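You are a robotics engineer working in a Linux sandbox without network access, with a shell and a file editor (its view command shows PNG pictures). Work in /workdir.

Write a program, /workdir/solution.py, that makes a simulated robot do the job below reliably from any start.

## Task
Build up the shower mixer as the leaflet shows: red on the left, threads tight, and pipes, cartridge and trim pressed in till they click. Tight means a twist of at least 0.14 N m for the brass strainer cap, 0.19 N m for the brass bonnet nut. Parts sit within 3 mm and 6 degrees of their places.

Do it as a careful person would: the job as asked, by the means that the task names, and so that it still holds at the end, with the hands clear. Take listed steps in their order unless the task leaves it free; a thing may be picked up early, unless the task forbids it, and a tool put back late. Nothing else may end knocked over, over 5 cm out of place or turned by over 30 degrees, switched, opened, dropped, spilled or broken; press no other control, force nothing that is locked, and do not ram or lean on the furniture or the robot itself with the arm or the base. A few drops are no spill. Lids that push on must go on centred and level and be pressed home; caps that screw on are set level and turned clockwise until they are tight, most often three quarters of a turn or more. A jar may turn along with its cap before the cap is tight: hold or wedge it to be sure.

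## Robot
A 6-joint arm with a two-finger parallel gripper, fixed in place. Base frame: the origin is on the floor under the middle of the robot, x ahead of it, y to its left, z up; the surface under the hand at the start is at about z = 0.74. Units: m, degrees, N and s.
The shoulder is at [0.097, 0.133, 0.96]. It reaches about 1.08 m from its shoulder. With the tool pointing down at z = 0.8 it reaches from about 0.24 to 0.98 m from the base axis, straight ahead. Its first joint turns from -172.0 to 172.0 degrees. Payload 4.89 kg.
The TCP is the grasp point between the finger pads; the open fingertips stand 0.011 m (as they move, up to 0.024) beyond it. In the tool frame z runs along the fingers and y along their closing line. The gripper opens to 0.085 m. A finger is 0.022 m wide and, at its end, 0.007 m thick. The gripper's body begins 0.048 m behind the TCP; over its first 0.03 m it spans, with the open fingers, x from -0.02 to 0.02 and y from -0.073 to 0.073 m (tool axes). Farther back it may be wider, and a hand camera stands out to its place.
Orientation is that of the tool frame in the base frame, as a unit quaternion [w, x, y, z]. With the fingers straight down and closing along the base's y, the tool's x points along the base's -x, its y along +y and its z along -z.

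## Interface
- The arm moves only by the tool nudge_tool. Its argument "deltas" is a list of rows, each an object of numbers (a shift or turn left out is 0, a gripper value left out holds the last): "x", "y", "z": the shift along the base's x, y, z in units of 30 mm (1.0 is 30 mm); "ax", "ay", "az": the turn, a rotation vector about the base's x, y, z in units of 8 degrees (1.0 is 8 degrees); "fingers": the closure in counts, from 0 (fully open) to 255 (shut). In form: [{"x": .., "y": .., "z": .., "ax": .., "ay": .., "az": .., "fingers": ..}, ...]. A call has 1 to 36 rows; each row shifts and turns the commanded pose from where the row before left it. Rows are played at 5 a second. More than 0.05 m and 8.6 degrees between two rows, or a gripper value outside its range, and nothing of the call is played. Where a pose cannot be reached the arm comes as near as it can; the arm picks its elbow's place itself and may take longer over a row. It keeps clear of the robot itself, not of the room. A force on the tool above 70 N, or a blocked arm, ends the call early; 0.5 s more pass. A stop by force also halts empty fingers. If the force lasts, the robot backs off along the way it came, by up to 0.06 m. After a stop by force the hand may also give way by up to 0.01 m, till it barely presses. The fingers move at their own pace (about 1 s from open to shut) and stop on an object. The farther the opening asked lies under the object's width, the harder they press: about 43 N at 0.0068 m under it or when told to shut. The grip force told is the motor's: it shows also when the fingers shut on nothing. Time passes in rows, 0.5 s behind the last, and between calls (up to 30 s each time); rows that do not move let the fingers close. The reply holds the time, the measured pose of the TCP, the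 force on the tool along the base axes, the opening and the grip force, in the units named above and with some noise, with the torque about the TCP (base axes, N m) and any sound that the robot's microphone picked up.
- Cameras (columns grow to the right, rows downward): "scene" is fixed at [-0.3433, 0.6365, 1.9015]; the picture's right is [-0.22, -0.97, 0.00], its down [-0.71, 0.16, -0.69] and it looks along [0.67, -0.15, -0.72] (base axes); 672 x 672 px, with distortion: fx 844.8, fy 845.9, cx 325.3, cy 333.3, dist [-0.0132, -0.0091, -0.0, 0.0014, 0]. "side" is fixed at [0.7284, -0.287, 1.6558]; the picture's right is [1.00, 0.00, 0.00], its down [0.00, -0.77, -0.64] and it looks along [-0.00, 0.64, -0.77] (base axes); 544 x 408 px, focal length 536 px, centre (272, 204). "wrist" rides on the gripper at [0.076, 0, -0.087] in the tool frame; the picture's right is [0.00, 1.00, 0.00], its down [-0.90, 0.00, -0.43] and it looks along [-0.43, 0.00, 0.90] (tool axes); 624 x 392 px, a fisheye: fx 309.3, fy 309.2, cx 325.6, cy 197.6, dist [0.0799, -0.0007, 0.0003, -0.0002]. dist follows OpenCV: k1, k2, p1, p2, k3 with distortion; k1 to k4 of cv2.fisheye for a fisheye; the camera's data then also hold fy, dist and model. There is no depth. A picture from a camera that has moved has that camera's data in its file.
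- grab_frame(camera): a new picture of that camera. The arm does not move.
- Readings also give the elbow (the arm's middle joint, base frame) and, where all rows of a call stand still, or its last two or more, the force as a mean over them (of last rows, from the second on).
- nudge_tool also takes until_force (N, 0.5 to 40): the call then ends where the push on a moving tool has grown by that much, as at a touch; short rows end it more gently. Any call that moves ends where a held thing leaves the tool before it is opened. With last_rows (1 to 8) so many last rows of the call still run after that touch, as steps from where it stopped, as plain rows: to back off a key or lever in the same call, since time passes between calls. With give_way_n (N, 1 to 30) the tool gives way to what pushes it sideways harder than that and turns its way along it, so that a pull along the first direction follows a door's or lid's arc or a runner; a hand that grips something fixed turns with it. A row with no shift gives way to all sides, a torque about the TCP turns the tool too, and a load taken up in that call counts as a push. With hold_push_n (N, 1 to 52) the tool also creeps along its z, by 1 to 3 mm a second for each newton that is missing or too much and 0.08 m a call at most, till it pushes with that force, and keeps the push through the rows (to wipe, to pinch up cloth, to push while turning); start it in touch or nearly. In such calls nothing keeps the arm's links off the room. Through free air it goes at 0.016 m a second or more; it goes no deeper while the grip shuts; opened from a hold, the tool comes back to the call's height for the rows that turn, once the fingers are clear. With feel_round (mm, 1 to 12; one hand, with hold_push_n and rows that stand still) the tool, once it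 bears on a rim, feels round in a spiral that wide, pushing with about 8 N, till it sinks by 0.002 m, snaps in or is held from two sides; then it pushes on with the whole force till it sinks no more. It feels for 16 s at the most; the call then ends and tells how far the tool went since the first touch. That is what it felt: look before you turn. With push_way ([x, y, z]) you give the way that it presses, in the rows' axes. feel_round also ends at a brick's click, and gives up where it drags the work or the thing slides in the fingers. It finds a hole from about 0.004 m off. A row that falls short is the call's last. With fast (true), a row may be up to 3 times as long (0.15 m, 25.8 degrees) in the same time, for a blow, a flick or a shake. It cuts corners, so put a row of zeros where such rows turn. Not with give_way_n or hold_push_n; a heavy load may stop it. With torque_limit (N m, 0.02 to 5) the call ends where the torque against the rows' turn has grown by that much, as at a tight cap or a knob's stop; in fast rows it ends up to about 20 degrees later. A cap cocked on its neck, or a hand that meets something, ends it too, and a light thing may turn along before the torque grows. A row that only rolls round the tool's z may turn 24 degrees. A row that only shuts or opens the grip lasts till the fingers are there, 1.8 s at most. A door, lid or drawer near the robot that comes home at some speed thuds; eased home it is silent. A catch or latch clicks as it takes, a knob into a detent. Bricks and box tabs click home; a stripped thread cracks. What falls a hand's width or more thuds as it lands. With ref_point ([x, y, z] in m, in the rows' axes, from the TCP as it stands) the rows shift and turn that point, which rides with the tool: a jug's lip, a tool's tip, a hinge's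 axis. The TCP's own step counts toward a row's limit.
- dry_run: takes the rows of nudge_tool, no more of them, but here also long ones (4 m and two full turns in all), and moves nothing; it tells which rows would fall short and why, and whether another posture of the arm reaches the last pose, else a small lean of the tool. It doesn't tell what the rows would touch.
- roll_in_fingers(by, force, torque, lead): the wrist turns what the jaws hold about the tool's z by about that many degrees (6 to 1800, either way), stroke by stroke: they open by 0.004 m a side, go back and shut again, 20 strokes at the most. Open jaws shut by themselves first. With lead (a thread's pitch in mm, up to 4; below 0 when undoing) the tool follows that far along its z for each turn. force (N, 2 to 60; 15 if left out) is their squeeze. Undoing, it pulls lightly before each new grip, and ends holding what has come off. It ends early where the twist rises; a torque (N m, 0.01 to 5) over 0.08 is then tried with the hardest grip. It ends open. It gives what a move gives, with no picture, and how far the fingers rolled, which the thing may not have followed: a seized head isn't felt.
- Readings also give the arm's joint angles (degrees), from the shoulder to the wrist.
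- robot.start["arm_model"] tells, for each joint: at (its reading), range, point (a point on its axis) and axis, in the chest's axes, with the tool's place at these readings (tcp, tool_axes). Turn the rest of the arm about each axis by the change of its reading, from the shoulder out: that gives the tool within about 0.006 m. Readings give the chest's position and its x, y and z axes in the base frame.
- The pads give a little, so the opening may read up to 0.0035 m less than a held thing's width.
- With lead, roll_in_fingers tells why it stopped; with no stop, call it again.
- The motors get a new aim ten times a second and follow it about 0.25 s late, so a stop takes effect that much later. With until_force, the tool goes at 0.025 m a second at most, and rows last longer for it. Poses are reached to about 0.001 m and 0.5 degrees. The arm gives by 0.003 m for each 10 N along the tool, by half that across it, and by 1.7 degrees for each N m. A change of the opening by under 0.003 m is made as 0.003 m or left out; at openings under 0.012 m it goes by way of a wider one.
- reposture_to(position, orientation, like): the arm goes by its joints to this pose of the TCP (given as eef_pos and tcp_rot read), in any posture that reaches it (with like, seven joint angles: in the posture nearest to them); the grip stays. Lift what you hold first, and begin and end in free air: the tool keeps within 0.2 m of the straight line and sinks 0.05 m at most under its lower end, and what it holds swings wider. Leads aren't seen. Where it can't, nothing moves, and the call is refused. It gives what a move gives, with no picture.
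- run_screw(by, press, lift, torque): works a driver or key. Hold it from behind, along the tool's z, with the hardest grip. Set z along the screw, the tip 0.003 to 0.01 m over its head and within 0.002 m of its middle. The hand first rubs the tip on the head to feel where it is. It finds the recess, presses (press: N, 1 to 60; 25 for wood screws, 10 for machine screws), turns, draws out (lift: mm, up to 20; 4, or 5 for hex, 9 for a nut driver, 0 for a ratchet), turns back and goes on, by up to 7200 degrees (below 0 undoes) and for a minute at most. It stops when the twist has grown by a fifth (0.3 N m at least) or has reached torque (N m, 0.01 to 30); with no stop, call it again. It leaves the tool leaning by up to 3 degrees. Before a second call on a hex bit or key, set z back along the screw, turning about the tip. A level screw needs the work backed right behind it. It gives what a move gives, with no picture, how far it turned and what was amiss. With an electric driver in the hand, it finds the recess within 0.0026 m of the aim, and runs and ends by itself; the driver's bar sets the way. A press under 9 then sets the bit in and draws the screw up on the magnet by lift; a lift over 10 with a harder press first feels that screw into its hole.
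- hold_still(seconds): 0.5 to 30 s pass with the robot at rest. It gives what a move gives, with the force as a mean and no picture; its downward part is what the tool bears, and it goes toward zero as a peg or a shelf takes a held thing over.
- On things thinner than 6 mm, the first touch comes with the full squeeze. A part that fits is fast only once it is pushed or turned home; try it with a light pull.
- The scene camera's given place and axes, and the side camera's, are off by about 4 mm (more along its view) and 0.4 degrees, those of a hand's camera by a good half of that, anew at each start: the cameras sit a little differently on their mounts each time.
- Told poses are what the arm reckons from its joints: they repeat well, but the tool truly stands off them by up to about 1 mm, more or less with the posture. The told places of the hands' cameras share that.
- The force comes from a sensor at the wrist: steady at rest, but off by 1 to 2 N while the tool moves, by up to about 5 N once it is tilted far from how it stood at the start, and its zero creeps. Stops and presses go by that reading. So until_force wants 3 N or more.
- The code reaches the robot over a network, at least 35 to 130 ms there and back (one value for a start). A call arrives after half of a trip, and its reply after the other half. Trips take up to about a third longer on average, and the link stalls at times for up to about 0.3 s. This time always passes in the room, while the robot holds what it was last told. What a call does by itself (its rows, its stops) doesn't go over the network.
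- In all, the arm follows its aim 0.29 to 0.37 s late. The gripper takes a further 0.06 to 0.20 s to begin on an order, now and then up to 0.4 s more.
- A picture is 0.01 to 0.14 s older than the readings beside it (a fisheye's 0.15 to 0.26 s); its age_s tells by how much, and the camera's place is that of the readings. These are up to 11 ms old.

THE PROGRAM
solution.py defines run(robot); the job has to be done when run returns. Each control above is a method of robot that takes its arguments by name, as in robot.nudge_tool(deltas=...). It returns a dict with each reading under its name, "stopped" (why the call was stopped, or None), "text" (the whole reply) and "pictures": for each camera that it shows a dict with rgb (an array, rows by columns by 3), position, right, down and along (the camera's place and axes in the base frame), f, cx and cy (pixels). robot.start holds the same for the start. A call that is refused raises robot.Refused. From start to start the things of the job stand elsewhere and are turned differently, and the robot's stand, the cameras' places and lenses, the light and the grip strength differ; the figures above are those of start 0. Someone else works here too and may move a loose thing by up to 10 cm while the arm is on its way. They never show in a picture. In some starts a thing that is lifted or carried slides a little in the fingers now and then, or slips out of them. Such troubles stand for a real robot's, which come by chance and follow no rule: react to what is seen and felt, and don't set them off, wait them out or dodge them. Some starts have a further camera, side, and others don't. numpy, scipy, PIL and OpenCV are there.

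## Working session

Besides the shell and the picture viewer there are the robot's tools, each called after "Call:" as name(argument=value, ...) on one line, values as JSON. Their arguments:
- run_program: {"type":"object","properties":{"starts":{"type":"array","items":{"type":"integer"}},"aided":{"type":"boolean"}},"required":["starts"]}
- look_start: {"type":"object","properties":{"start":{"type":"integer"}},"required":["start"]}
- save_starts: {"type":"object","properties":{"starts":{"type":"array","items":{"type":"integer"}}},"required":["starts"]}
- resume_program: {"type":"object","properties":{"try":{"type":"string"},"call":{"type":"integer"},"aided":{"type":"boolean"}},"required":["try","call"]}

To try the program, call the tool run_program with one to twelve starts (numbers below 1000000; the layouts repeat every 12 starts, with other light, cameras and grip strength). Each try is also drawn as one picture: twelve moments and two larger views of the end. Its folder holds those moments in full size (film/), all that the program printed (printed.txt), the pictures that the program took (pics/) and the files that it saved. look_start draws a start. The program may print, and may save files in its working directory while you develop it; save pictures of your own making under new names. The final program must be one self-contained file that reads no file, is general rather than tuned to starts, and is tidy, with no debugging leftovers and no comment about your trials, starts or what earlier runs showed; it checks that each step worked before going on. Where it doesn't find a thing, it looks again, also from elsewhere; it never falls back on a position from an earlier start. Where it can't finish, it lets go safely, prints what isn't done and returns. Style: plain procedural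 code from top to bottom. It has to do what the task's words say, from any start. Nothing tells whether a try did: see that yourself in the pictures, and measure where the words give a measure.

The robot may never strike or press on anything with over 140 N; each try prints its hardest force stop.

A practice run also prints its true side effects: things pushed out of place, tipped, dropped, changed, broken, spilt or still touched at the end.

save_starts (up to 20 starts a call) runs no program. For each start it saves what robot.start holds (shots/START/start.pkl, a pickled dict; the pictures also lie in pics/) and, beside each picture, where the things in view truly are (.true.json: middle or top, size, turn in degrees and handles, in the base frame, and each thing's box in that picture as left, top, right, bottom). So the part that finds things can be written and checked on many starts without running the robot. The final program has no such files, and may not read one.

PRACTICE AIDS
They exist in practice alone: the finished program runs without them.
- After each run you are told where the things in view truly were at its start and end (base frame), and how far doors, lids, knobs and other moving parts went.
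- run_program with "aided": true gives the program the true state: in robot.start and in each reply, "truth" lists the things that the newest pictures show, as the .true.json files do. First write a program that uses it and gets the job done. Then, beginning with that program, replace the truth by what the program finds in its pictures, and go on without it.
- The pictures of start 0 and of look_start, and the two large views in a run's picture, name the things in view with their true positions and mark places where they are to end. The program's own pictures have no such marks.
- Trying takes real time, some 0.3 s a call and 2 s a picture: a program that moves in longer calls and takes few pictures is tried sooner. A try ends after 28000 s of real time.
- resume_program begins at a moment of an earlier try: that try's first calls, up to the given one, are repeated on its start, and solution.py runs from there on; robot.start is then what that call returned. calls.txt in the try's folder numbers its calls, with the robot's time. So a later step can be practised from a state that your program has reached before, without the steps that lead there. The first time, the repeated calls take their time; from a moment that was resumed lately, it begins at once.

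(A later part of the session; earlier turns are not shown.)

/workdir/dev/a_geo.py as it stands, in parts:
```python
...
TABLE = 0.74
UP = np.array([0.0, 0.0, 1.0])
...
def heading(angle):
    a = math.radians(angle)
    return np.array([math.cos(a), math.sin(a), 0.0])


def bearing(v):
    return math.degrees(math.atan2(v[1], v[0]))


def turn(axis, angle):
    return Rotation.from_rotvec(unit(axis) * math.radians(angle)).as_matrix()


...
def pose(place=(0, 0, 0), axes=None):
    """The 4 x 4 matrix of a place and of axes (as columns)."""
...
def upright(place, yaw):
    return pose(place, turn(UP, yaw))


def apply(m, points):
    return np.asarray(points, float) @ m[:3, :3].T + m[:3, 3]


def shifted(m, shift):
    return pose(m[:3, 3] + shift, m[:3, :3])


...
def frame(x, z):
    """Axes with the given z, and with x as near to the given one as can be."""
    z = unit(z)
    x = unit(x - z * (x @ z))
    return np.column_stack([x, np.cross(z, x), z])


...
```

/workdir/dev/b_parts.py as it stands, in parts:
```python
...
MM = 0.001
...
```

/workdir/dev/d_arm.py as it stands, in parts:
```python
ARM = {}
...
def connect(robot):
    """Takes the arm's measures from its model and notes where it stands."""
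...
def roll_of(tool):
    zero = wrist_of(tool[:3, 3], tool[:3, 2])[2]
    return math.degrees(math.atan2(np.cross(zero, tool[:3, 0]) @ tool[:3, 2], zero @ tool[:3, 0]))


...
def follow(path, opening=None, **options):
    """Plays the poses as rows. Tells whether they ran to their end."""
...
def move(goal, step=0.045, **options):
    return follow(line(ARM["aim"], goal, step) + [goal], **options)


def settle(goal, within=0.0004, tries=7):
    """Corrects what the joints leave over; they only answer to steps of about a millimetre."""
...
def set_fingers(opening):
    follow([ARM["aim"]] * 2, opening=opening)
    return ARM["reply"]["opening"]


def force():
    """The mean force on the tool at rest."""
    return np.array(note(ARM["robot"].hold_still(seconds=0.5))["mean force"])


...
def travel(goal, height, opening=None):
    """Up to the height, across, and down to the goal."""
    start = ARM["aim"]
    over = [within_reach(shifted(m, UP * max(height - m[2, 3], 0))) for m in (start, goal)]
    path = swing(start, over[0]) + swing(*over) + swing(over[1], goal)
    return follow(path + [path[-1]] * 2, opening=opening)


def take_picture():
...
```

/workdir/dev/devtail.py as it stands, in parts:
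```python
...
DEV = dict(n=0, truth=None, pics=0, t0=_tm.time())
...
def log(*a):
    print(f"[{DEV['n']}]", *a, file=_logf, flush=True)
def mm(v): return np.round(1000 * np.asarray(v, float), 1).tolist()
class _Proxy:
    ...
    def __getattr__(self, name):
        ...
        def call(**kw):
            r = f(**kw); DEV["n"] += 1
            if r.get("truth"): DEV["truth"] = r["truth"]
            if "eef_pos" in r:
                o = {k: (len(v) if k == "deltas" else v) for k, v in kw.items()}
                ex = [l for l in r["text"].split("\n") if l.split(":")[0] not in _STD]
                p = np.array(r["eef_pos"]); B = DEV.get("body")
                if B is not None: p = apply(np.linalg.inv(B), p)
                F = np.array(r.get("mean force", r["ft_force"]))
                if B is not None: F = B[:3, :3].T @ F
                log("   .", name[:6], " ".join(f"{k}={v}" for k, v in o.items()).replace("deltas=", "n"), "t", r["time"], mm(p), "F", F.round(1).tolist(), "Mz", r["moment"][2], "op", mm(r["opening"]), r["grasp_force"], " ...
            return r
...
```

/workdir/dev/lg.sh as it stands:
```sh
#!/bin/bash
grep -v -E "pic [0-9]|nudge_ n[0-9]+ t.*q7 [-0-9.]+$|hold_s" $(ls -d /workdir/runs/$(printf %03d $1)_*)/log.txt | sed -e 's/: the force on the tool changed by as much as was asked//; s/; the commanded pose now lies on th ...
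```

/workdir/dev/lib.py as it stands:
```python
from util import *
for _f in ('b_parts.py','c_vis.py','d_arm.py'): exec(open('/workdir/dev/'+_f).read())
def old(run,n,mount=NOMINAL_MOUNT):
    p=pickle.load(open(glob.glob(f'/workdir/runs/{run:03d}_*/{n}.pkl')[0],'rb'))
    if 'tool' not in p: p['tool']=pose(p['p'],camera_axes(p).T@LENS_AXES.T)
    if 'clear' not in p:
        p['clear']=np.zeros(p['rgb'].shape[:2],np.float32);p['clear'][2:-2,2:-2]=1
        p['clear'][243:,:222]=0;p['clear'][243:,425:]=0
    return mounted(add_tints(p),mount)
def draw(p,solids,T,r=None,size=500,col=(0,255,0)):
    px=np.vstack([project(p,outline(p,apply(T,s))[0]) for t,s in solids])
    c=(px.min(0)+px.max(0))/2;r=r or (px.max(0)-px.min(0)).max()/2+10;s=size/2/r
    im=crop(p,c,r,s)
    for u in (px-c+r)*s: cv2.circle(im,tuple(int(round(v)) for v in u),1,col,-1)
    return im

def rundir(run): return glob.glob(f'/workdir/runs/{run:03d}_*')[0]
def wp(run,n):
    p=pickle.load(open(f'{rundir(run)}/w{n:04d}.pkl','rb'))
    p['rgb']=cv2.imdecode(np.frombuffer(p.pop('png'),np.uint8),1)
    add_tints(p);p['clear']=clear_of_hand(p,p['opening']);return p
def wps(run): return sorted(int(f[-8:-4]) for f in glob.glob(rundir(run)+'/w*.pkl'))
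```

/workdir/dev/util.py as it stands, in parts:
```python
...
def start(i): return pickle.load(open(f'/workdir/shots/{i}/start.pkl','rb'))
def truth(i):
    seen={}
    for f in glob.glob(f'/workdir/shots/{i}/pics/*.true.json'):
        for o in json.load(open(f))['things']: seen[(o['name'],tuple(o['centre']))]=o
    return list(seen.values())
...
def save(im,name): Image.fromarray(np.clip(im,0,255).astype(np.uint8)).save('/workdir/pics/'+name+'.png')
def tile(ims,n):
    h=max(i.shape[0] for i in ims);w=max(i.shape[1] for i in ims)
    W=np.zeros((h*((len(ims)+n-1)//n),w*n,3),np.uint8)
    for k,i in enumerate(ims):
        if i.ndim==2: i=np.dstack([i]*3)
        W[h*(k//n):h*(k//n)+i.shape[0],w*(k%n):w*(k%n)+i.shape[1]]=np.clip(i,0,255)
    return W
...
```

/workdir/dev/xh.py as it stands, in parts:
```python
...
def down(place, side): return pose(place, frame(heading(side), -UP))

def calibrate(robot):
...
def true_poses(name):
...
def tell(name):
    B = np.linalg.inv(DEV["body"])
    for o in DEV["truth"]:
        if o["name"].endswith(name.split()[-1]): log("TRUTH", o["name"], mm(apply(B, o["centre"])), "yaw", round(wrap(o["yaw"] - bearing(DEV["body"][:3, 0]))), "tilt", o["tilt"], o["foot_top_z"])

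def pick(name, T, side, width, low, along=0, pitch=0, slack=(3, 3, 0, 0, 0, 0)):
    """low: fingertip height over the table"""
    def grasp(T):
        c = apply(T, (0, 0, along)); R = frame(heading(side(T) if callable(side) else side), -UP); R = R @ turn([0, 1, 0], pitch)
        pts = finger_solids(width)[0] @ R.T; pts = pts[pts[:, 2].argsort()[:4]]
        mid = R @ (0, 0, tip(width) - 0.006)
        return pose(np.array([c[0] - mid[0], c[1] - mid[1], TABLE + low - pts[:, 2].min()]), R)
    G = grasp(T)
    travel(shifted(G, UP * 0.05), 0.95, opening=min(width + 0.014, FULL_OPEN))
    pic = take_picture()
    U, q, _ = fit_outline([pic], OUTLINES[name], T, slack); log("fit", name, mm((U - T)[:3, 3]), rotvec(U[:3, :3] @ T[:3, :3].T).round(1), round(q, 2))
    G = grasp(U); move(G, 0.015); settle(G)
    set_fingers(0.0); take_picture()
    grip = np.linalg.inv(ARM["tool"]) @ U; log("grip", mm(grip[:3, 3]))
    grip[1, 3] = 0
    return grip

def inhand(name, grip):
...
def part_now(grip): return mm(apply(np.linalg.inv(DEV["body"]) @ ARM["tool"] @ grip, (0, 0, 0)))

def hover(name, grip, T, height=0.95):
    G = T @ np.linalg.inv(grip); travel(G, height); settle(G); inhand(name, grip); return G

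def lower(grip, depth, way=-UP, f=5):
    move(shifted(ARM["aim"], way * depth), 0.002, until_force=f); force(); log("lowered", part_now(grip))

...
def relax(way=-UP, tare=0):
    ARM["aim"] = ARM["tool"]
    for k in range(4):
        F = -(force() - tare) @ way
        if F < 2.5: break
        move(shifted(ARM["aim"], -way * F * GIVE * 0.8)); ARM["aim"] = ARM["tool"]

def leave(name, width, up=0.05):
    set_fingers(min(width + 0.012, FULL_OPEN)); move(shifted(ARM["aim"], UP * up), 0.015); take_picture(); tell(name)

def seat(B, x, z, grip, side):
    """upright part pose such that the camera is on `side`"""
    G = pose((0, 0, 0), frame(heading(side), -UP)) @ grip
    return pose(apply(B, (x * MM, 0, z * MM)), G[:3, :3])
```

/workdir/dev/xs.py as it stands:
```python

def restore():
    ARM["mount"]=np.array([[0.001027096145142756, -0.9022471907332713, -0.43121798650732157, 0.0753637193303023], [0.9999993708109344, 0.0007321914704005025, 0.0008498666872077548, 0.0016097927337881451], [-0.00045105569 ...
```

View /workdir/pics/a.png

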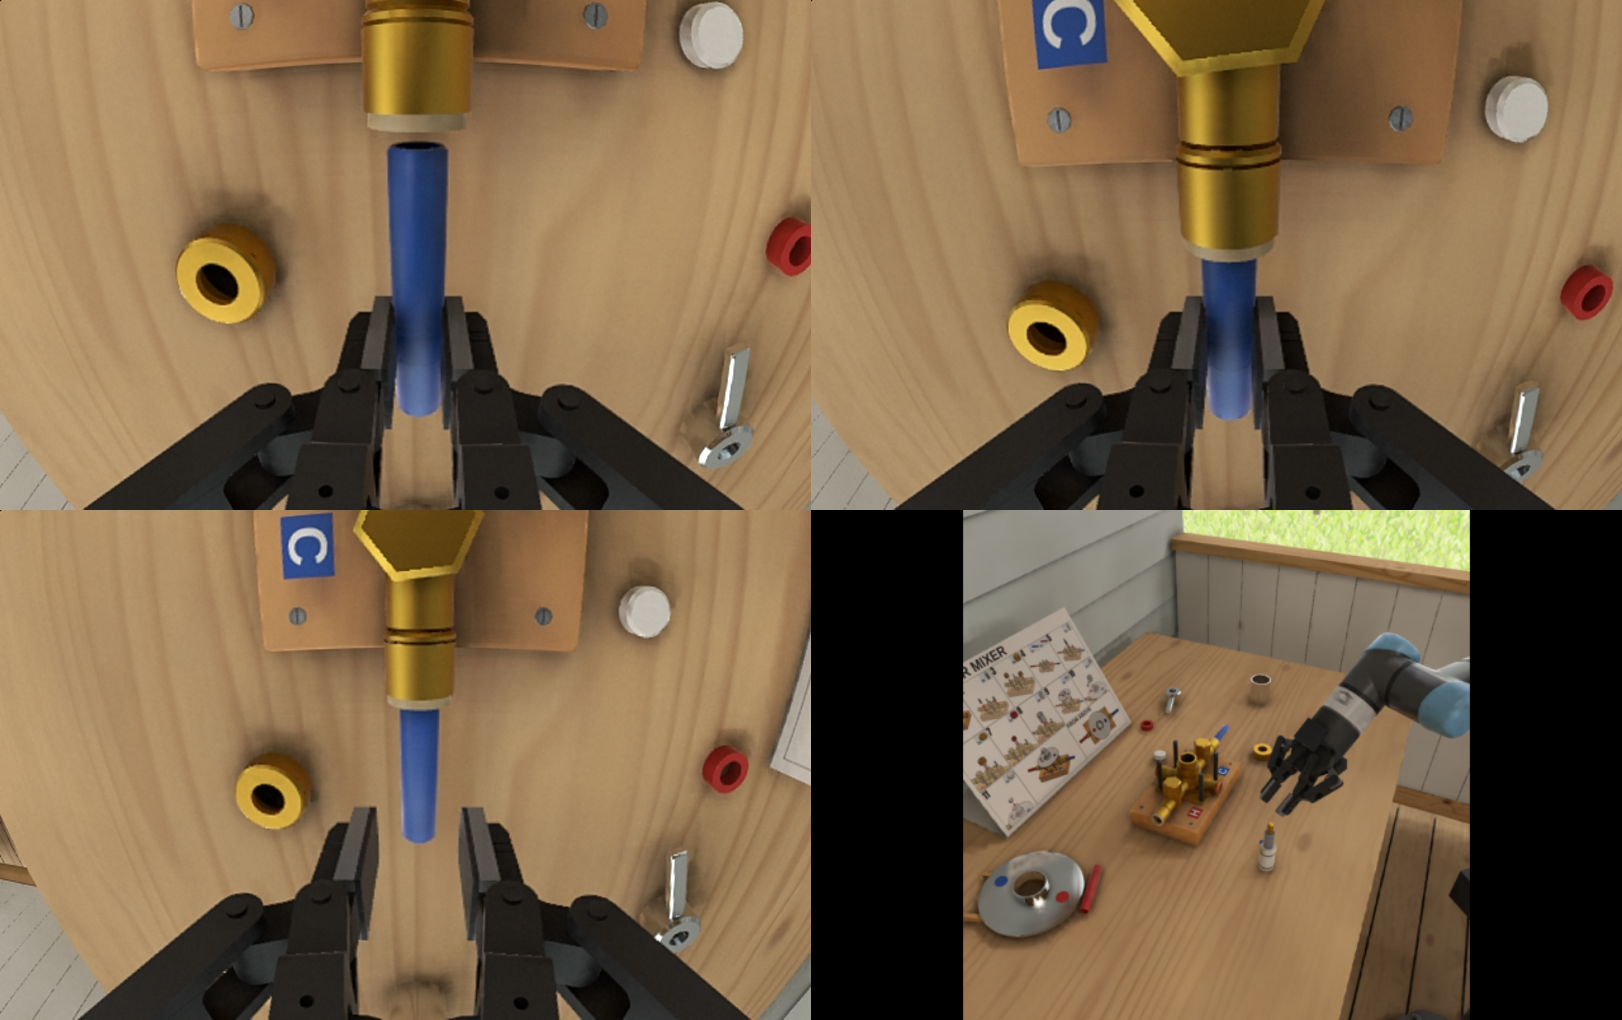

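View /workdir/runs/008_start1/film.png

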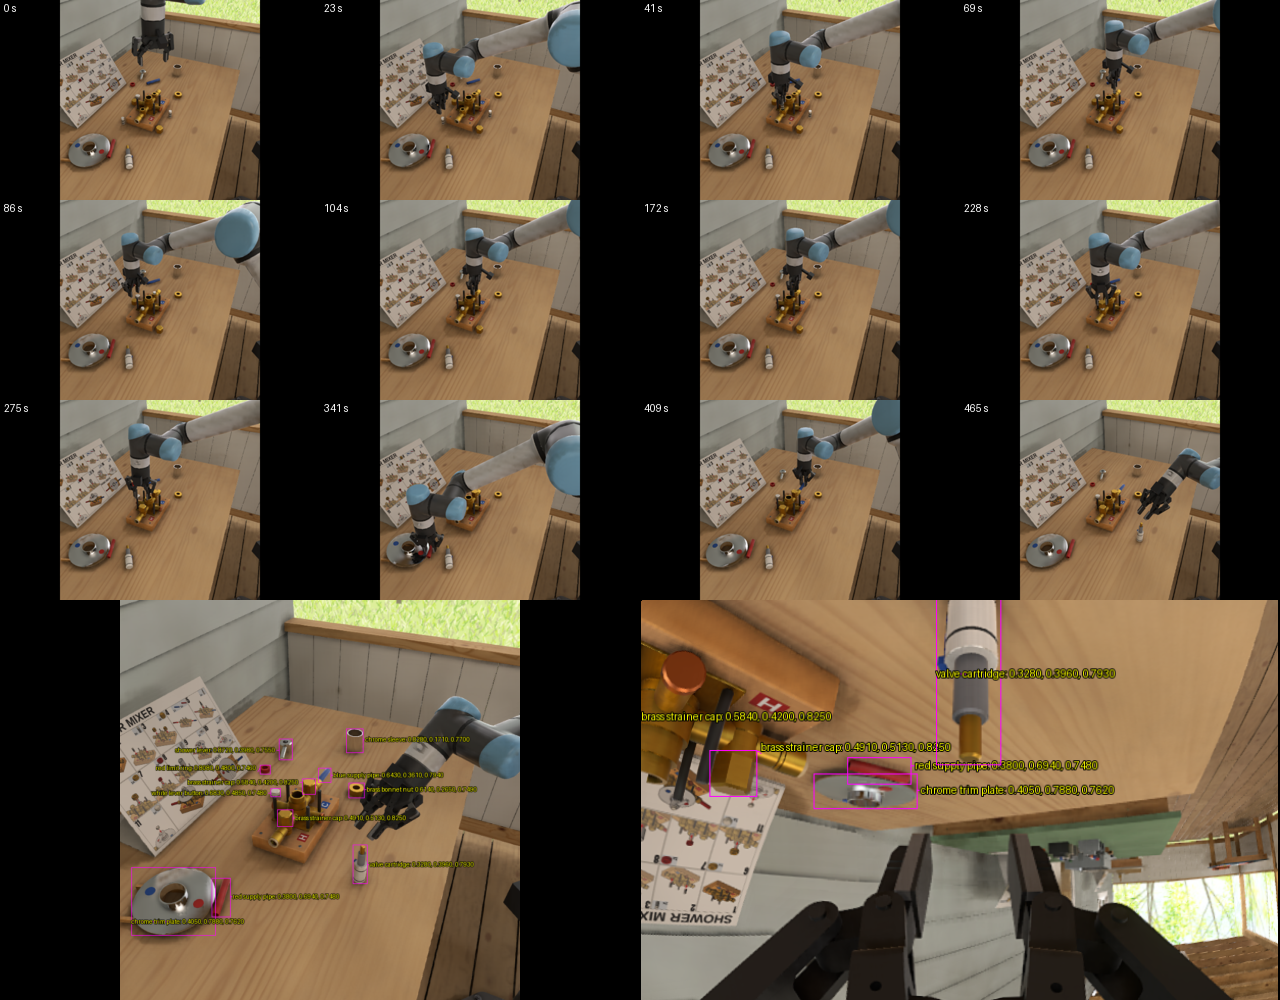

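View /workdir/pics/l1.png

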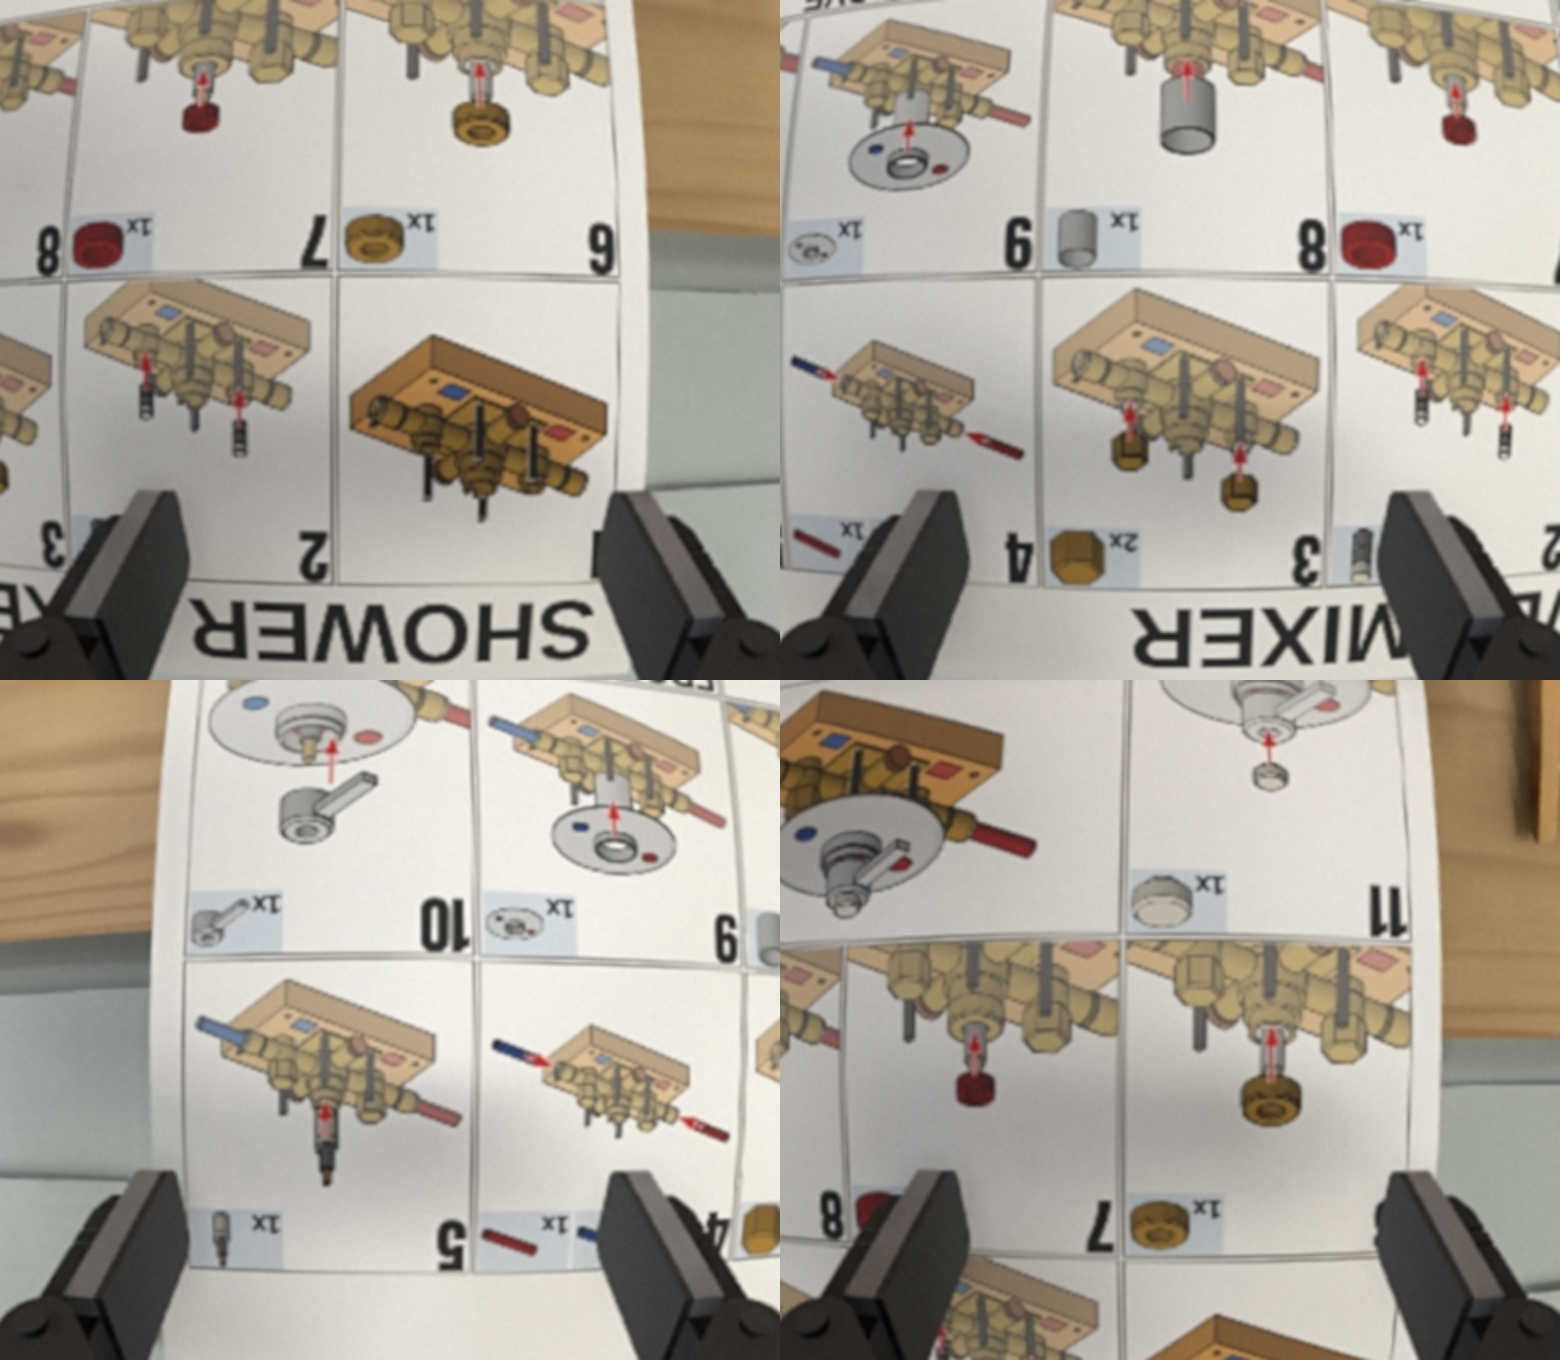

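```bash
cd /workdir/dev; cat > x3.py <<'E'

def spin(a, step=8, **kw):
    n = math.ceil(abs(a) / step); A = ARM["aim"]
    return follow([A @ pose(axes=turn(UP, a * (k + 1) / n)) for k in range(n)], **kw)

def ramp_push(name, grip, way, top=60, step=0.001, n=14):
    for k in range(n):
        move(shifted(ARM["aim"], way * step)); t = ARM["reply"]["text"]; F = -force() @ way
        log("ramp", name, round(F, 1), part_now(grip))
        if F > top or "click" in t + ARM["reply"]["text"]: break
    take_picture(); tell(name)

def run(robot):
    connect(robot); B = restore(); front = bearing(B[:3, 0]) - 90; force()
    way = -B[:3, 0]
    G = pose(apply(B, (0.212, 0, 0.053 + 0.024 - 0.009)), frame(way, -UP))
    travel(G, 0.95, opening=0.0); settle(G); take_picture(); tell("blue pipe")
    lower(np.eye(4), 0.02, way); tell("blue pipe")
    ramp_push("blue pipe", np.eye(4), way, 58)
    move(shifted(ARM["aim"], -way * 0.02), 0.005); take_picture(); tell("blue pipe")
    move(shifted(ARM["aim"], UP * 0.1))
    G = down(apply(B, (-0.098, -0.198, 0.18)), front); travel(G, 0.95, opening=0.03); take_picture()
    T = true_poses("cartridge")[0]; log("cart", T[:3, 3], bearing(T[:3, 0]) - bearing(B[:3, 0]))
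    grip = pick("cartridge", T, lambda T: bearing(T[:3, 0]) + 20, 0.017, 0.058, slack=(3, 3, 0, 0, 0, 10))
    U = B @ upright((0, 0, 0.110), 90)
    hover("cartridge", grip, U, 1.0)
    lower(grip, 0.07); tell("cartridge")
    ramp_push("cartridge", grip, -UP, 50, 0.002)
    relax(); leave("cartridge", 0.017, 0.08)
E
sed -i 's/if l.split(":")\[0\] not in _STD\]/if l.split(":")[0] not in _STD + ("stops so far",)]/' devtail.py
cat a_geo.py b_parts.py c_vis.py d_arm.py xh.py xs.py x3.py devtail.py > ../solution.py
```

```text
(no output)
```

Call:
resume_program(try="008_start1", call=242, aided=true)

```text
start 1: the program ran to its end; ended at 582 s after 92 calls; force stops 3, the hardest at 78 N; side effects: none; picture: runs/009_start1/film.png
truly, at the start (base frame, m): inlet strainer middle [0.511, 0.608, 0.76], turned 45.0 degrees; inlet strainer middle [0.476, 0.376, 0.76], turned 93.0 degrees; red limit ring middle [0.808, 0.48, 0.746], turned 100.0 degrees; chrome sleeve middle [0.828, 0.171, 0.77], turned 147.0 degrees; red supply pipe middle [0.379, 0.691, 0.748], turned -115.0 degrees; brass strainer cap middle [0.636, 0.514, 0.753], turned 119.0 degrees; blue supply pipe middle [0.794, 0.35, 0.748], turned -171.0 degrees; brass strainer cap middle [0.404, 0.462, 0.753], turned 153.0 degrees; valve cartridge middle [0.312, 0.632, 0.753], turned -100.0 degrees; brass bonnet nut middle [0.614, 0.265, 0.749], turned 139.0 degrees; chrome trim plate middle [0.402, 0.778, 0.763], turned 53.0 degrees; shower lever middle [0.872, 0.398, 0.755], turned -116.0 degrees; white lever button middle [0.683, 0.485, 0.748], turned -59.0 degrees
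truly, at the end (base frame, m): red limit ring middle [0.808, 0.48, 0.746], turned 100.0 degrees; chrome sleeve middle [0.828, 0.171, 0.77], turned 147.0 degrees; red supply pipe middle [0.38, 0.694, 0.748], turned 65.0 degrees; brass strainer cap middle [0.584, 0.42, 0.825], turned 142.0 degrees; blue supply pipe middle [0.643, 0.361, 0.794], turned 97.0 degrees; brass strainer cap middle [0.491, 0.513, 0.825], turned -134.0 degrees; valve cartridge middle [0.311, 0.481, 0.752], turned -45.0 degrees; brass bonnet nut middle [0.614, 0.265, 0.749], turned 139.0 degrees; chrome trim plate middle [0.405, 0.788, 0.762], turned 54.0 degrees; shower lever middle [0.872, 0.398, 0.755], turned -116.0 degrees; white lever button middle [0.683, 0.485, 0.748], turned -59.0 degrees; leaflet middle [0.766, 0.73, 0.873], turned -47.0 degrees
```

```bash
cd /workdir/dev; ./lg.sh 9 260
```

```text
[10] TRUTH red supply pipe [-272.1, 49.1, 8.0] yaw 110 tilt 90 [0.737, 0.758]
[10] TRUTH blue supply pipe [149.4, -0.3, 54.0] yaw 153 tilt 87 [0.785, 0.804]
[11]  n11 until_force=5 t 477.9 [205.4, -0.2, 68.5] F [0.6, -0.1, 0.7] Mz -0.01 op 0.0 50.8 q7 61.5 stopped in row 6
[12] lowered [205.4, -0.2, 68.5]
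[12] TRUTH red supply pipe [-272.1, 49.1, 8.0] yaw 110 tilt 90 [0.737, 0.758]
[12] TRUTH blue supply pipe [149.4, -0.3, 55.0] yaw 150 tilt 88 [0.785, 0.804]
[14] ramp blue pipe 2.8 [205.4, -0.0, 68.3]
[16] ramp blue pipe 5.8 [205.2, -0.0, 68.9]
[18] ramp blue pipe 8.4 [205.1, -0.4, 68.5]
[20] ramp blue pipe 9.5 [205.2, 0.1, 68.5]
[22] ramp blue pipe 11.2 [204.7, 0.1, 69.4]
[24] ramp blue pipe 14.5 [204.7, 0.1, 69.1]
[26] ramp blue pipe 16.2 [204.6, 0.1, 69.7]
[28] ramp blue pipe 18.9 [204.6, -0.4, 69.6]
[30] ramp blue pipe 22.1 [204.5, -0.3, 69.8]
[32] ramp blue pipe 24.2 [204.7, -0.6, 70.3]
[34] ramp blue pipe 25.6 [204.5, 0.1, 70.9]
[36] ramp blue pipe 28.0 [204.5, 0.1, 70.6]
[38] ramp blue pipe 30.2 [204.5, -0.1, 70.6]
[40] ramp blue pipe 33.0 [204.4, 0.1, 71.0]
[41] TRUTH red supply pipe [-272.1, 49.1, 8.0] yaw 110 tilt 90 [0.737, 0.758]
[41] TRUTH blue supply pipe [149.4, -0.3, 56.0] yaw 116 tilt 89 [0.787, 0.804]
[43] TRUTH red supply pipe [-272.1, 49.1, 8.0] yaw 110 tilt 90 [0.737, 0.758]
[43] TRUTH blue supply pipe [149.4, -0.3, 54.0] yaw 142 tilt 87 [0.784, 0.804]
[46] cart [0.2721 0.4449 0.752 ] 0.01046780727475749
[48] fit cartridge [0.5, -0.1, 0.0] [0.  0.  0.5] 0.63
[52] grip [0.3, -0.1, 70.7]
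[57]  n3 t 545.2 [72.2, 3.9, 116.2] F [-1.1, -1.1, 9.9] Mz 0.04 op 6.9 0.0 q7 72.3 stopped in row 2: the force on the tool passed its limit at 78 N (the readings are from after the stop); the commanded pose is now the measured one
[61]  n3 t 550.0 [73.0, 4.2, 113.6] F [1.8, 1.8, 7.1] Mz 0.07 op 0.0 0.0 q7 71.0 stopped in row 2: the force on the tool passed its limit at 78 N (the readings are from after the stop); the commanded pose is now the measured one
[62] inhand cartridge [2.3, 0.6, 1.1] [1.2 0.5 0.1] 0.13
[62] TRUTH valve cartridge [-170.2, -150.3, 12.0] yaw 0 tilt 90 [0.732, 0.773]
[63]  n36 until_force=5 t 551.4 [72.4, 3.9, 113.6] F [-0.8, 0.8, 4.2] Mz 0.18 op 0.0 0.1 q7 70.5 stopped in row 3
[64] lowered [1.7, 3.7, 111.9]
[64] TRUTH valve cartridge [-170.2, -150.3, 12.0] yaw 0 tilt 90 [0.732, 0.773]
[66] ramp cartridge 8.7 [1.9, 3.8, 111.6]
[68] ramp cartridge 15.2 [1.9, 3.7, 111.3]
[70] ramp cartridge 19.1 [1.9, 3.9, 111.1]
[72] ramp cartridge 26.0 [1.9, 3.9, 111.1]
[74] ramp cartridge 32.8 [1.9, 3.9, 111.0]
[76] ramp cartridge 39.4 [1.9, 3.9, 111.0]
[78] ramp cartridge 46.1 [1.9, 3.9, 111.1]
[80] ramp cartridge 52.6 [1.9, 3.8, 110.9]
[81] TRUTH valve cartridge [-170.2, -150.3, 12.0] yaw 0 tilt 90 [0.732, 0.773]
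[92] TRUTH valve cartridge [-170.2, -150.3, 12.0] yaw 0 tilt 90 [0.732, 0.773]
[92] done, real s 212
```

```bash
cd /workdir/dev; ls ../runs/009_start1/film; sed -n 1,22p ../runs/009_start1/log.txt | cut -c1-200; cat > t7.py <<'E'
from lib import *
import sys
run=int(sys.argv[1])
ims=[wp(run,int(n))['rgb'] if n.isdigit() else cv2.resize(np.array(Image.open(glob.glob(f'{rundir(run)}/film/{n[1:]}_*')[0]).convert('RGB')),(392,392),interpolation=cv2.INTER_AREA) for n in sys.argv[2:]]
save(tile(ims,2 if len(ims)<5 else 3),'a')
E
python3 t7.py 9 f09 f10 46 48
```

```text
00_265s.png
01_279s.png
02_310s.png
03_329s.png
04_347s.png
05_384s.png
06_409s.png
07_455s.png
08_480s.png
09_506s.png
10_564s.png
11_582s.png
[1]    . hold_s seconds=0.5 t 461.2 [-228.4, -53.9, 249.9] F [-0.6, -0.3, -0.5] Mz 0.03 op 32.1 0.1 q7 24.3
[2]    . nudge_ n24 t 467.1 [212.3, 0.6, 67.4] F [0.0, -0.3, 0.1] Mz -0.01 op 0.0 49.0 q7 60.5
[3]    . nudge_ n3 t 468.3 [212.2, 0.5, 67.7] F [0.1, -0.5, 1.3] Mz -0.01 op 0.0 49.5 q7 61.0
[4]    . nudge_ n3 t 469.6 [212.3, 0.4, 67.7] F [-0.5, 0.6, 0.7] Mz 0.0 op 0.0 48.5 q7 61.0
[5]    . nudge_ n3 t 470.9 [211.6, -0.8, 68.0] F [-0.4, -0.1, 0.1] Mz -0.01 op 0.0 48.8 q7 61.0
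[6]    . nudge_ n3 t 472.1 [212.0, 0.4, 68.6] F [0.4, -0.5, 0.4] Mz -0.01 op 0.0 48.7 q7 60.5
[7]    . nudge_ n3 t 473.4 [211.1, -0.1, 67.6] F [-0.1, -0.1, 0.6] Mz 0.0 op 0.0 49.3 q7 61.2
[8]    . nudge_ n3 t 474.6 [212.9, -0.4, 68.1] F [-0.8, -0.2, 0.3] Mz 0.01 op 0.0 48.9 q7 60.4
[9]    . nudge_ n3 t 475.9 [211.9, -0.6, 68.2] F [-0.6, 0.4, 0.1] Mz 0.0 op 0.0 48.3 q7 61.0
[10]    pic 10
[10] TRUTH red supply pipe [-272.1, 49.1, 8.0] yaw 110 tilt 90 [0.737, 0.758]
[10] TRUTH blue supply pipe [149.4, -0.3, 54.0] yaw 153 tilt 87 [0.785, 0.804]
[11]    . nudge_ n11 until_force=5 t 477.9 [205.4, -0.2, 68.5] F [0.6, -0.1, 0.7] Mz -0.01 op 0.0 50.8 q7 61.5 stopped in row 6: the force on the tool changed by as much as was asked; the commanded po
[12]    . hold_s seconds=0.5 t 479.0 [205.4, -0.2, 68.5] F [0.4, 0.1, 0.7] Mz 0.0 op 0.0 50.6 q7 61.5
[12] lowered [205.4, -0.2, 68.5]
[12] TRUTH red supply pipe [-272.1, 49.1, 8.0] yaw 110 tilt 90 [0.737, 0.758]
[12] TRUTH blue supply pipe [149.4, -0.3, 55.0] yaw 150 tilt 88 [0.785, 0.804]
[13]    . nudge_ n2 t 480.0 [205.4, -0.0, 68.3] F [3.1, 0.1, 0.9] Mz -0.01 op 0.0 50.6 q7 61.5
[14]    . hold_s seconds=0.5 t 481.1 [205.4, -0.0, 68.3] F [2.8, -0.2, 0.6] Mz -0.01 op 0.0 51.3 q7 61.5
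[14] ramp blue pipe 2.8 [205.4, -0.0, 68.3]
[15]    . nudge_ n2 t 482.1 [205.2, -0.0, 68.8] F [5.9, -0.1, 0.7] Mz -0.01 op 0.0 51.2 q7 61.6
[16]    . hold_s seconds=0.5 t 483.2 [205.2, -0.0, 68.9] F [5.8, -0.3, 0.9] Mz 0.0 op 0.0 51.2 q7 61.6
```

View /workdir/pics/a.png

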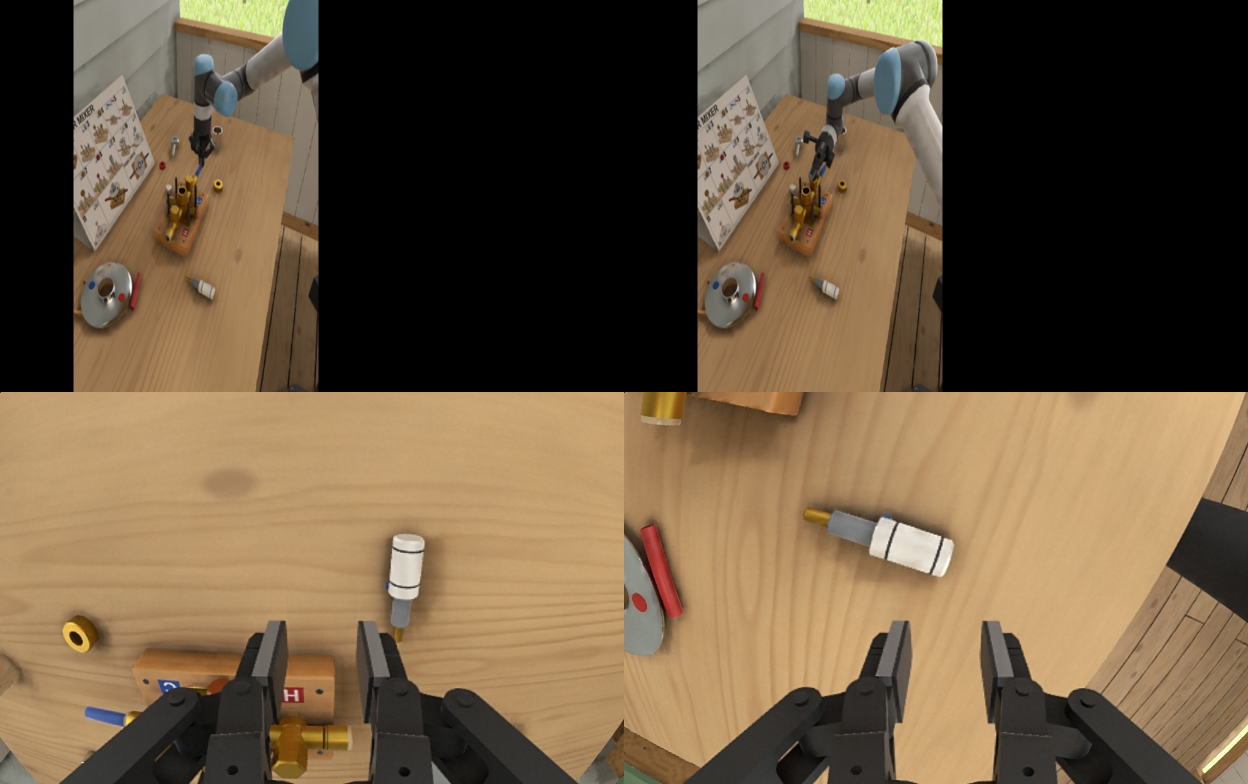

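```bash
cd /workdir/dev; paste <(sed -n 225,244p ../runs/008_start1/calls.txt) <(sed -n 225,244p ../runs/009_start1/calls.txt); cat ../runs/009_start1/printed.txt | head; ls ../runs/009_start1/pics | head -40 | tr '\n' ' '; python3 t7.py 9 f05 f06 f07 f08
```

```text
225 436.8 s nudge_tool	225 436.8 s nudge_tool
226 436.9 s grab_frame	226 436.9 s grab_frame
227 442.0 s nudge_tool	227 442.0 s nudge_tool
228 442.1 s grab_frame	228 442.1 s grab_frame
229 443.8 s nudge_tool	229 443.8 s nudge_tool
230 445.0 s nudge_tool	230 445.0 s nudge_tool
231 446.3 s nudge_tool	231 446.3 s nudge_tool
232 447.6 s nudge_tool	232 447.6 s nudge_tool
233 449.2 s nudge_tool	233 449.2 s nudge_tool
234 449.3 s grab_frame	234 449.3 s grab_frame
235 451.2 s nudge_tool	235 451.2 s nudge_tool
236 451.3 s grab_frame	236 451.3 s grab_frame
237 458.5 s nudge_tool	237 453.1 s nudge_tool
238 458.5 s grab_frame	238 453.2 s grab_frame
239 460.2 s nudge_tool	239 455.3 s nudge_tool
240 461.3 s hold_still	240 456.4 s hold_still
241 462.8 s nudge_tool	241 458.1 s nudge_tool
242 464.8 s nudge_tool	242 460.1 s nudge_tool
243 464.9 s grab_frame	243 461.2 s hold_still
	244 467.1 s nudge_tool
289_wrist.json 289_wrist.png 322_wrist.json 322_wrist.png 324_wrist.json 324_wrist.png 327_wrist.json 327_wrist.png 329_wrist.json 329_wrist.png 333_wrist.json 333_wrist.png 344_wrist.json 344_wrist.png 364_wrist.json 364_wrist.png 375_wrist.json 375_wrist.png 
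```

View /workdir/pics/a.png

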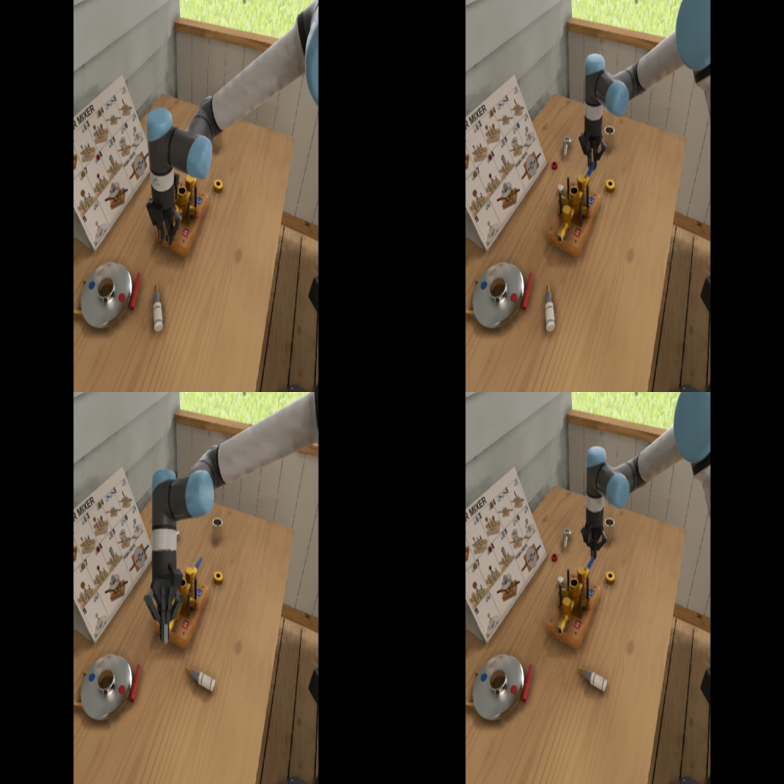

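```bash
cd /workdir/dev
cat > t8.py <<'E'
from lib import *
for i in range(12):
    T=truth(i);s=[]
    P={}
    for o in T: P.setdefault(o['name'],[]).append(o)
    for n,os_ in sorted(P.items()):
        for o in os_:
            c=np.array(o['centre']);r=np.hypot(c[0]-0.06,c[1])
            s.append(f"{n.split()[-1][:4] if 'pipe' not in n else n[:3]}:{r:.2f}"+(f"/{o['tilt']}" if o['tilt'] not in (0,90) else ''))
    print(i,' '.join(s))
E
python3 t8.py; python3 -c "
import json;d=json.load(open('/workdir/shots/0/pics/000_scene.true.json'));print(d.keys());print(d['things'][:3])"
```

```text
0 blu:0.69 nut:0.88 cap:0.67 cap:0.77 slee:0.97 plat:0.97/5 stra:0.87 stra:0.93 ring:0.95 red:0.75 leve:1.01 cart:0.64 butt:0.87
1 blu:0.81 nut:0.61 cap:0.77 cap:0.58 slee:0.79 plat:0.85/1 stra:0.76 stra:0.56 ring:0.89 red:0.76 leve:0.90 cart:0.68 butt:0.79
2 blu:0.64 nut:0.57 cap:0.78 cap:0.87 slee:0.81 plat:0.99/5 stra:0.73 stra:0.81 ring:0.77 red:0.66 leve:0.70 cart:0.81 butt:0.91
3 blu:0.71 nut:0.57 cap:0.55 cap:0.79 slee:0.86 plat:1.02/6 stra:0.77 stra:0.82 ring:0.69 red:0.76 leve:0.48 cart:0.69 butt:0.79
4 blu:0.83 nut:0.67 cap:0.77 cap:0.84 slee:0.61 plat:1.02/5 stra:0.57 stra:0.87 ring:0.75 red:0.86 leve:0.86 cart:0.71 butt:0.87
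5 blu:0.74 nut:0.82 cap:0.70 cap:0.75 slee:0.89 plat:0.91/5 stra:0.57 stra:0.56 ring:0.64 red:0.76 leve:0.77 cart:0.58 butt:0.48
6 blu:0.77 nut:0.61 cap:0.87 cap:0.69 slee:0.88 plat:1.00/6 stra:0.62 stra:0.57 ring:0.88 red:0.76 leve:0.96 cart:0.69 butt:0.88
7 blu:0.87 nut:0.94 cap:0.52 cap:0.66 slee:0.67 plat:0.85 stra:0.63 stra:0.87 ring:0.92 red:0.76 leve:0.98 cart:0.65 butt:0.94
8 blu:0.67 nut:0.54 cap:0.85 cap:0.94 slee:0.81 plat:0.96/7 stra:0.77 stra:0.66 ring:0.79 red:0.73 leve:0.85 cart:0.61 butt:0.43
9 blu:0.76 nut:0.74 cap:0.47 cap:0.93 slee:0.74 plat:0.83 stra:0.59 stra:0.96 ring:0.83 red:0.73 leve:0.83 cart:0.48 butt:0.66
10 blu:0.74 nut:0.46 cap:0.80 cap:0.64 slee:0.78 plat:0.97/6 stra:0.84 stra:0.82 ring:0.75 red:0.73 leve:0.84 cart:0.68 butt:0.57
11 blu:0.91 nut:0.75 cap:0.58 cap:1.02 slee:0.64 plat:0.97/6 stra:0.79 stra:0.80 ring:0.65 red:0.74 leve:0.87 cart:0.84 butt:0.81
dict_keys(['time_s', 'things'])
[{'name': 'inlet strainer', 'centre': [0.629, 0.655, 0.76], 'size': [0.015, 0.015, 0.04], 'yaw': -142.0, 'tilt': 0, 'foot_top_z': [0.74, 0.78], 'box': [185, 383, 196, 403]}, {'name': 'inlet strainer', 'centre': [0.872, 0.458, 0.76], 'size': [0.015, 0.015, 0.04], 'yaw': 33.0, 'tilt': 0, 'foot_top_z': [0.74, 0.78], 'box': [273, 274, 281, 293]}, {'name': 'red limit ring', 'centre': [0.944, 0.335, 0.746], 'size': [0.03, 0.03, 0.012], 'yaw': -66.0, 'tilt': 0, 'foot_top_z': [0.74, 0.752], 'box': [323, 250, 337, 264]}]
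```

```bash
cd /workdir/dev; python3 - <<'E'
s=open('xh.py').read()
s=s.replace('''        if o["name"].endswith(name.split()[-1]): log(''','''        if o["name"].endswith(name.split()[-1]) and (" " not in name or o["name"].startswith(name.split()[0])): log(''')
s=s.replace("G = grasp(U); move(G, 0.015); settle(G)","G = grasp(U)\n    if not move(G, 0.01, until_force=8): raise RuntimeError('blocked ' + name)\n    settle(G, 0.0006, 3)")
s=s.replace("    grip[1, 3] = 0\n","    grip[1, 3] = 0\n    if ARM['reply']['opening'] < 0.006: raise RuntimeError('empty ' + name)\n")
s=s.replace("travel(G, height); settle(G); inhand","\n    if not travel(G, height): raise RuntimeError('lost ' + name)\n    settle(G); inhand").replace("G = T @ np.linalg.inv(grip); \n","G = T @ np.linalg.inv(grip)\n")
open('xh.py','w').write(s)
E
cat > x3.py <<'E'

def spin(a, step=8, **kw):
    n = math.ceil(abs(a) / step); A = ARM["aim"]
    return follow([A @ pose(axes=turn(UP, a * (k + 1) / n)) for k in range(n)], **kw)

def ramp_push(name, grip, way, top=50, step=0.0015, n=20):
    out = []
    for k in range(n):
        ok = follow([shifted(ARM["aim"], way * step)]); t = ARM["reply"]["text"]; F = -np.array(ARM["reply"]["ft_force"]) @ way
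        out.append((round(F), part_now(grip)[2 if abs(way[2]) > .5 else 0]))
        if F > top or "click" in t or not ok: break
    log("ramp", name, *out, "CLICK" if "click" in t else ""); take_picture(); tell(name)
    return "click" in t

def look_at(name):
    for o in ARM["robot"].start["truth"]: pass
    DEV["truth"] = ARM["robot"].grab_frame(camera="scene")["truth"]
    T = true_poses(name)
    if not T: DEV["truth"] = ARM["robot"].start["truth"]; T = true_poses(name)
    return T[0]

def ok_side(T, sides):
    return min(sides, key=lambda s: abs(roll_of(down(T[:3, 3], s))))

def pipe(B):
    name, s = "blue pipe", 1
    T = look_at(name); T[2, 3] = TABLE + 0.0075
    if abs(roll_of(down(T[:3, 3], bearing(T[:3, 2])))) > 120: T = T @ pose((0, 0, 0.09), turn([1, 0, 0], 180))
    grip = pick(name, T, lambda T: bearing(T[:3, 2]), 0.015, 0.002, along=0.032, slack=(3, 3, 0, 0, 0, 3))
    way = -s * B[:3, 0]
    G = pose((0, 0, 0), frame(way, -UP)) @ grip
    hover(name, grip, pose(apply(B, (s * (0.133 + 0.09), 0, 0.056)), G[:3, :3]), 0.92)
    lower(grip, 0.04, way); tell(name)
    if ramp_push(name, grip, way, 36, 0.002): relax(way); leave(name, 0.015); return
    relax(way); leave(name, 0.015)
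    G = pose(apply(B, (0.212, 0, 0.053 + 0.024 - 0.009)), frame(way, -UP))
    travel(G, 0.87, opening=0.0); lower(np.eye(4), 0.02, way)
    ramp_push(name, np.eye(4), way, 58, 0.002)
    move(shifted(ARM["aim"], -way * 0.04), 0.01); take_picture(); tell(name)

def cartridge(B):
    front = bearing(B[:3, 0]) - 90
    grip = pick("cartridge", look_at("cartridge"), lambda T: bearing(-T[:3, 2]), 0.017, 0.002, along=0.069, pitch=40, slack=(3, 3, 1, 1, 1, 3))
    move(shifted(ARM["aim"], UP * 0.10), 0.02)
    G = pose(axes=frame(heading(front + 60), -UP)) @ pose(axes=turn([0, 1, 0], -50)) @ grip
    U = pose(apply(B, (-0.1, -0.2, 0.004)), frame(G[:3, 0], UP))
    hover("cartridge", grip, U, 0.92)
    lower(grip, 0.01); leave("cartridge", 0.02, 0.10)
    T = true_poses("cartridge")[0]
    grip = pick("cartridge", T, lambda T: bearing(T[:3, 0]) + 20, 0.017, 0.062, slack=(3, 3, 0, 0, 0, 10))
    hover("cartridge", grip, B @ upright((0, 0, 0.110), 90), 1.0)
    lower(grip, 0.07); tell("cartridge")
    ramp_push("cartridge", grip, -UP)
    relax(); leave("cartridge", 0.017, 0.08)

def over(B, name, width, low, z, yaw=None, sides=(0, 90, 180, 270)):
    T = look_at(name); y0 = bearing(T[:3, 0]); side = ok_side(T, [y0 + s for s in sides]) - y0
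    grip = pick(name, T, lambda T: bearing(T[:3, 0]) + side, width, low, slack=(3, 3, 0, 0, 0, 0 if yaw is None else 3))
    U = seat(B, 0, z, grip, bearing(B[:3, 0]) - 90) if yaw is None else B @ upright((0, 0, z * MM), yaw)
    hover(name, grip, U, 1.0)
    lower(grip, 0.09); tell(name)
    return grip

def nut(B):
    grip = over(B, "nut", 0.044, 0.004, 172)
    for j in range(8):
        set_fingers(0.056); spin(-165 - roll_of(ARM["aim"]), 23)
        set_fingers(0); done = not spin(330, 23, hold_push_n=5, torque_limit=0.12); log("stroke", part_now(grip)); take_picture(); tell("nut"); ARM["aim"] = ARM["tool"]
        if done: break
    if roll_of(ARM["aim"]) > 100: set_fingers(0.056); spin(-120, 23); set_fingers(0)
    for j in range(12):
        spin(8)
        if abs(ARM["reply"]["moment"][2]) > 0.4: break
    leave("nut", 0.045, 0.08)

def plain(name, width, low, z, yaw=None, sides=(0, 90, 180, 270)):
    def f(B):
        grip = over(B, name, width, low, z, yaw, sides)
        ramp_push(name, grip, -UP, 45); relax(); leave(name, width, 0.08)
    return f

def run(robot):
    connect(robot); B = calibrate(robot)
    for f in (pipe, cartridge, nut, plain("ring", 0.030, 0.002, 172), plain("sleeve", 0.05, 0.042, 172), plain("plate", 0.056, 0.023, 172, 0, (90, 270)),
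              plain("lever", 0.042, 0.012, 172, -90, (0, 180)), plain("button", 0.026, 0.008, 190)):
        for k in range(2):
            try:
                f(B); break
            except RuntimeError as e:
                log("ERROR", e); move(shifted(ARM["aim"], UP * 0.05))
E
cat a_geo.py b_parts.py c_vis.py d_arm.py xh.py x3.py devtail.py > ../solution.py; python3 -m pyflakes ../solution.py 2>&1 | head -5
```

```text
python3.13: No module named pyflakes
```

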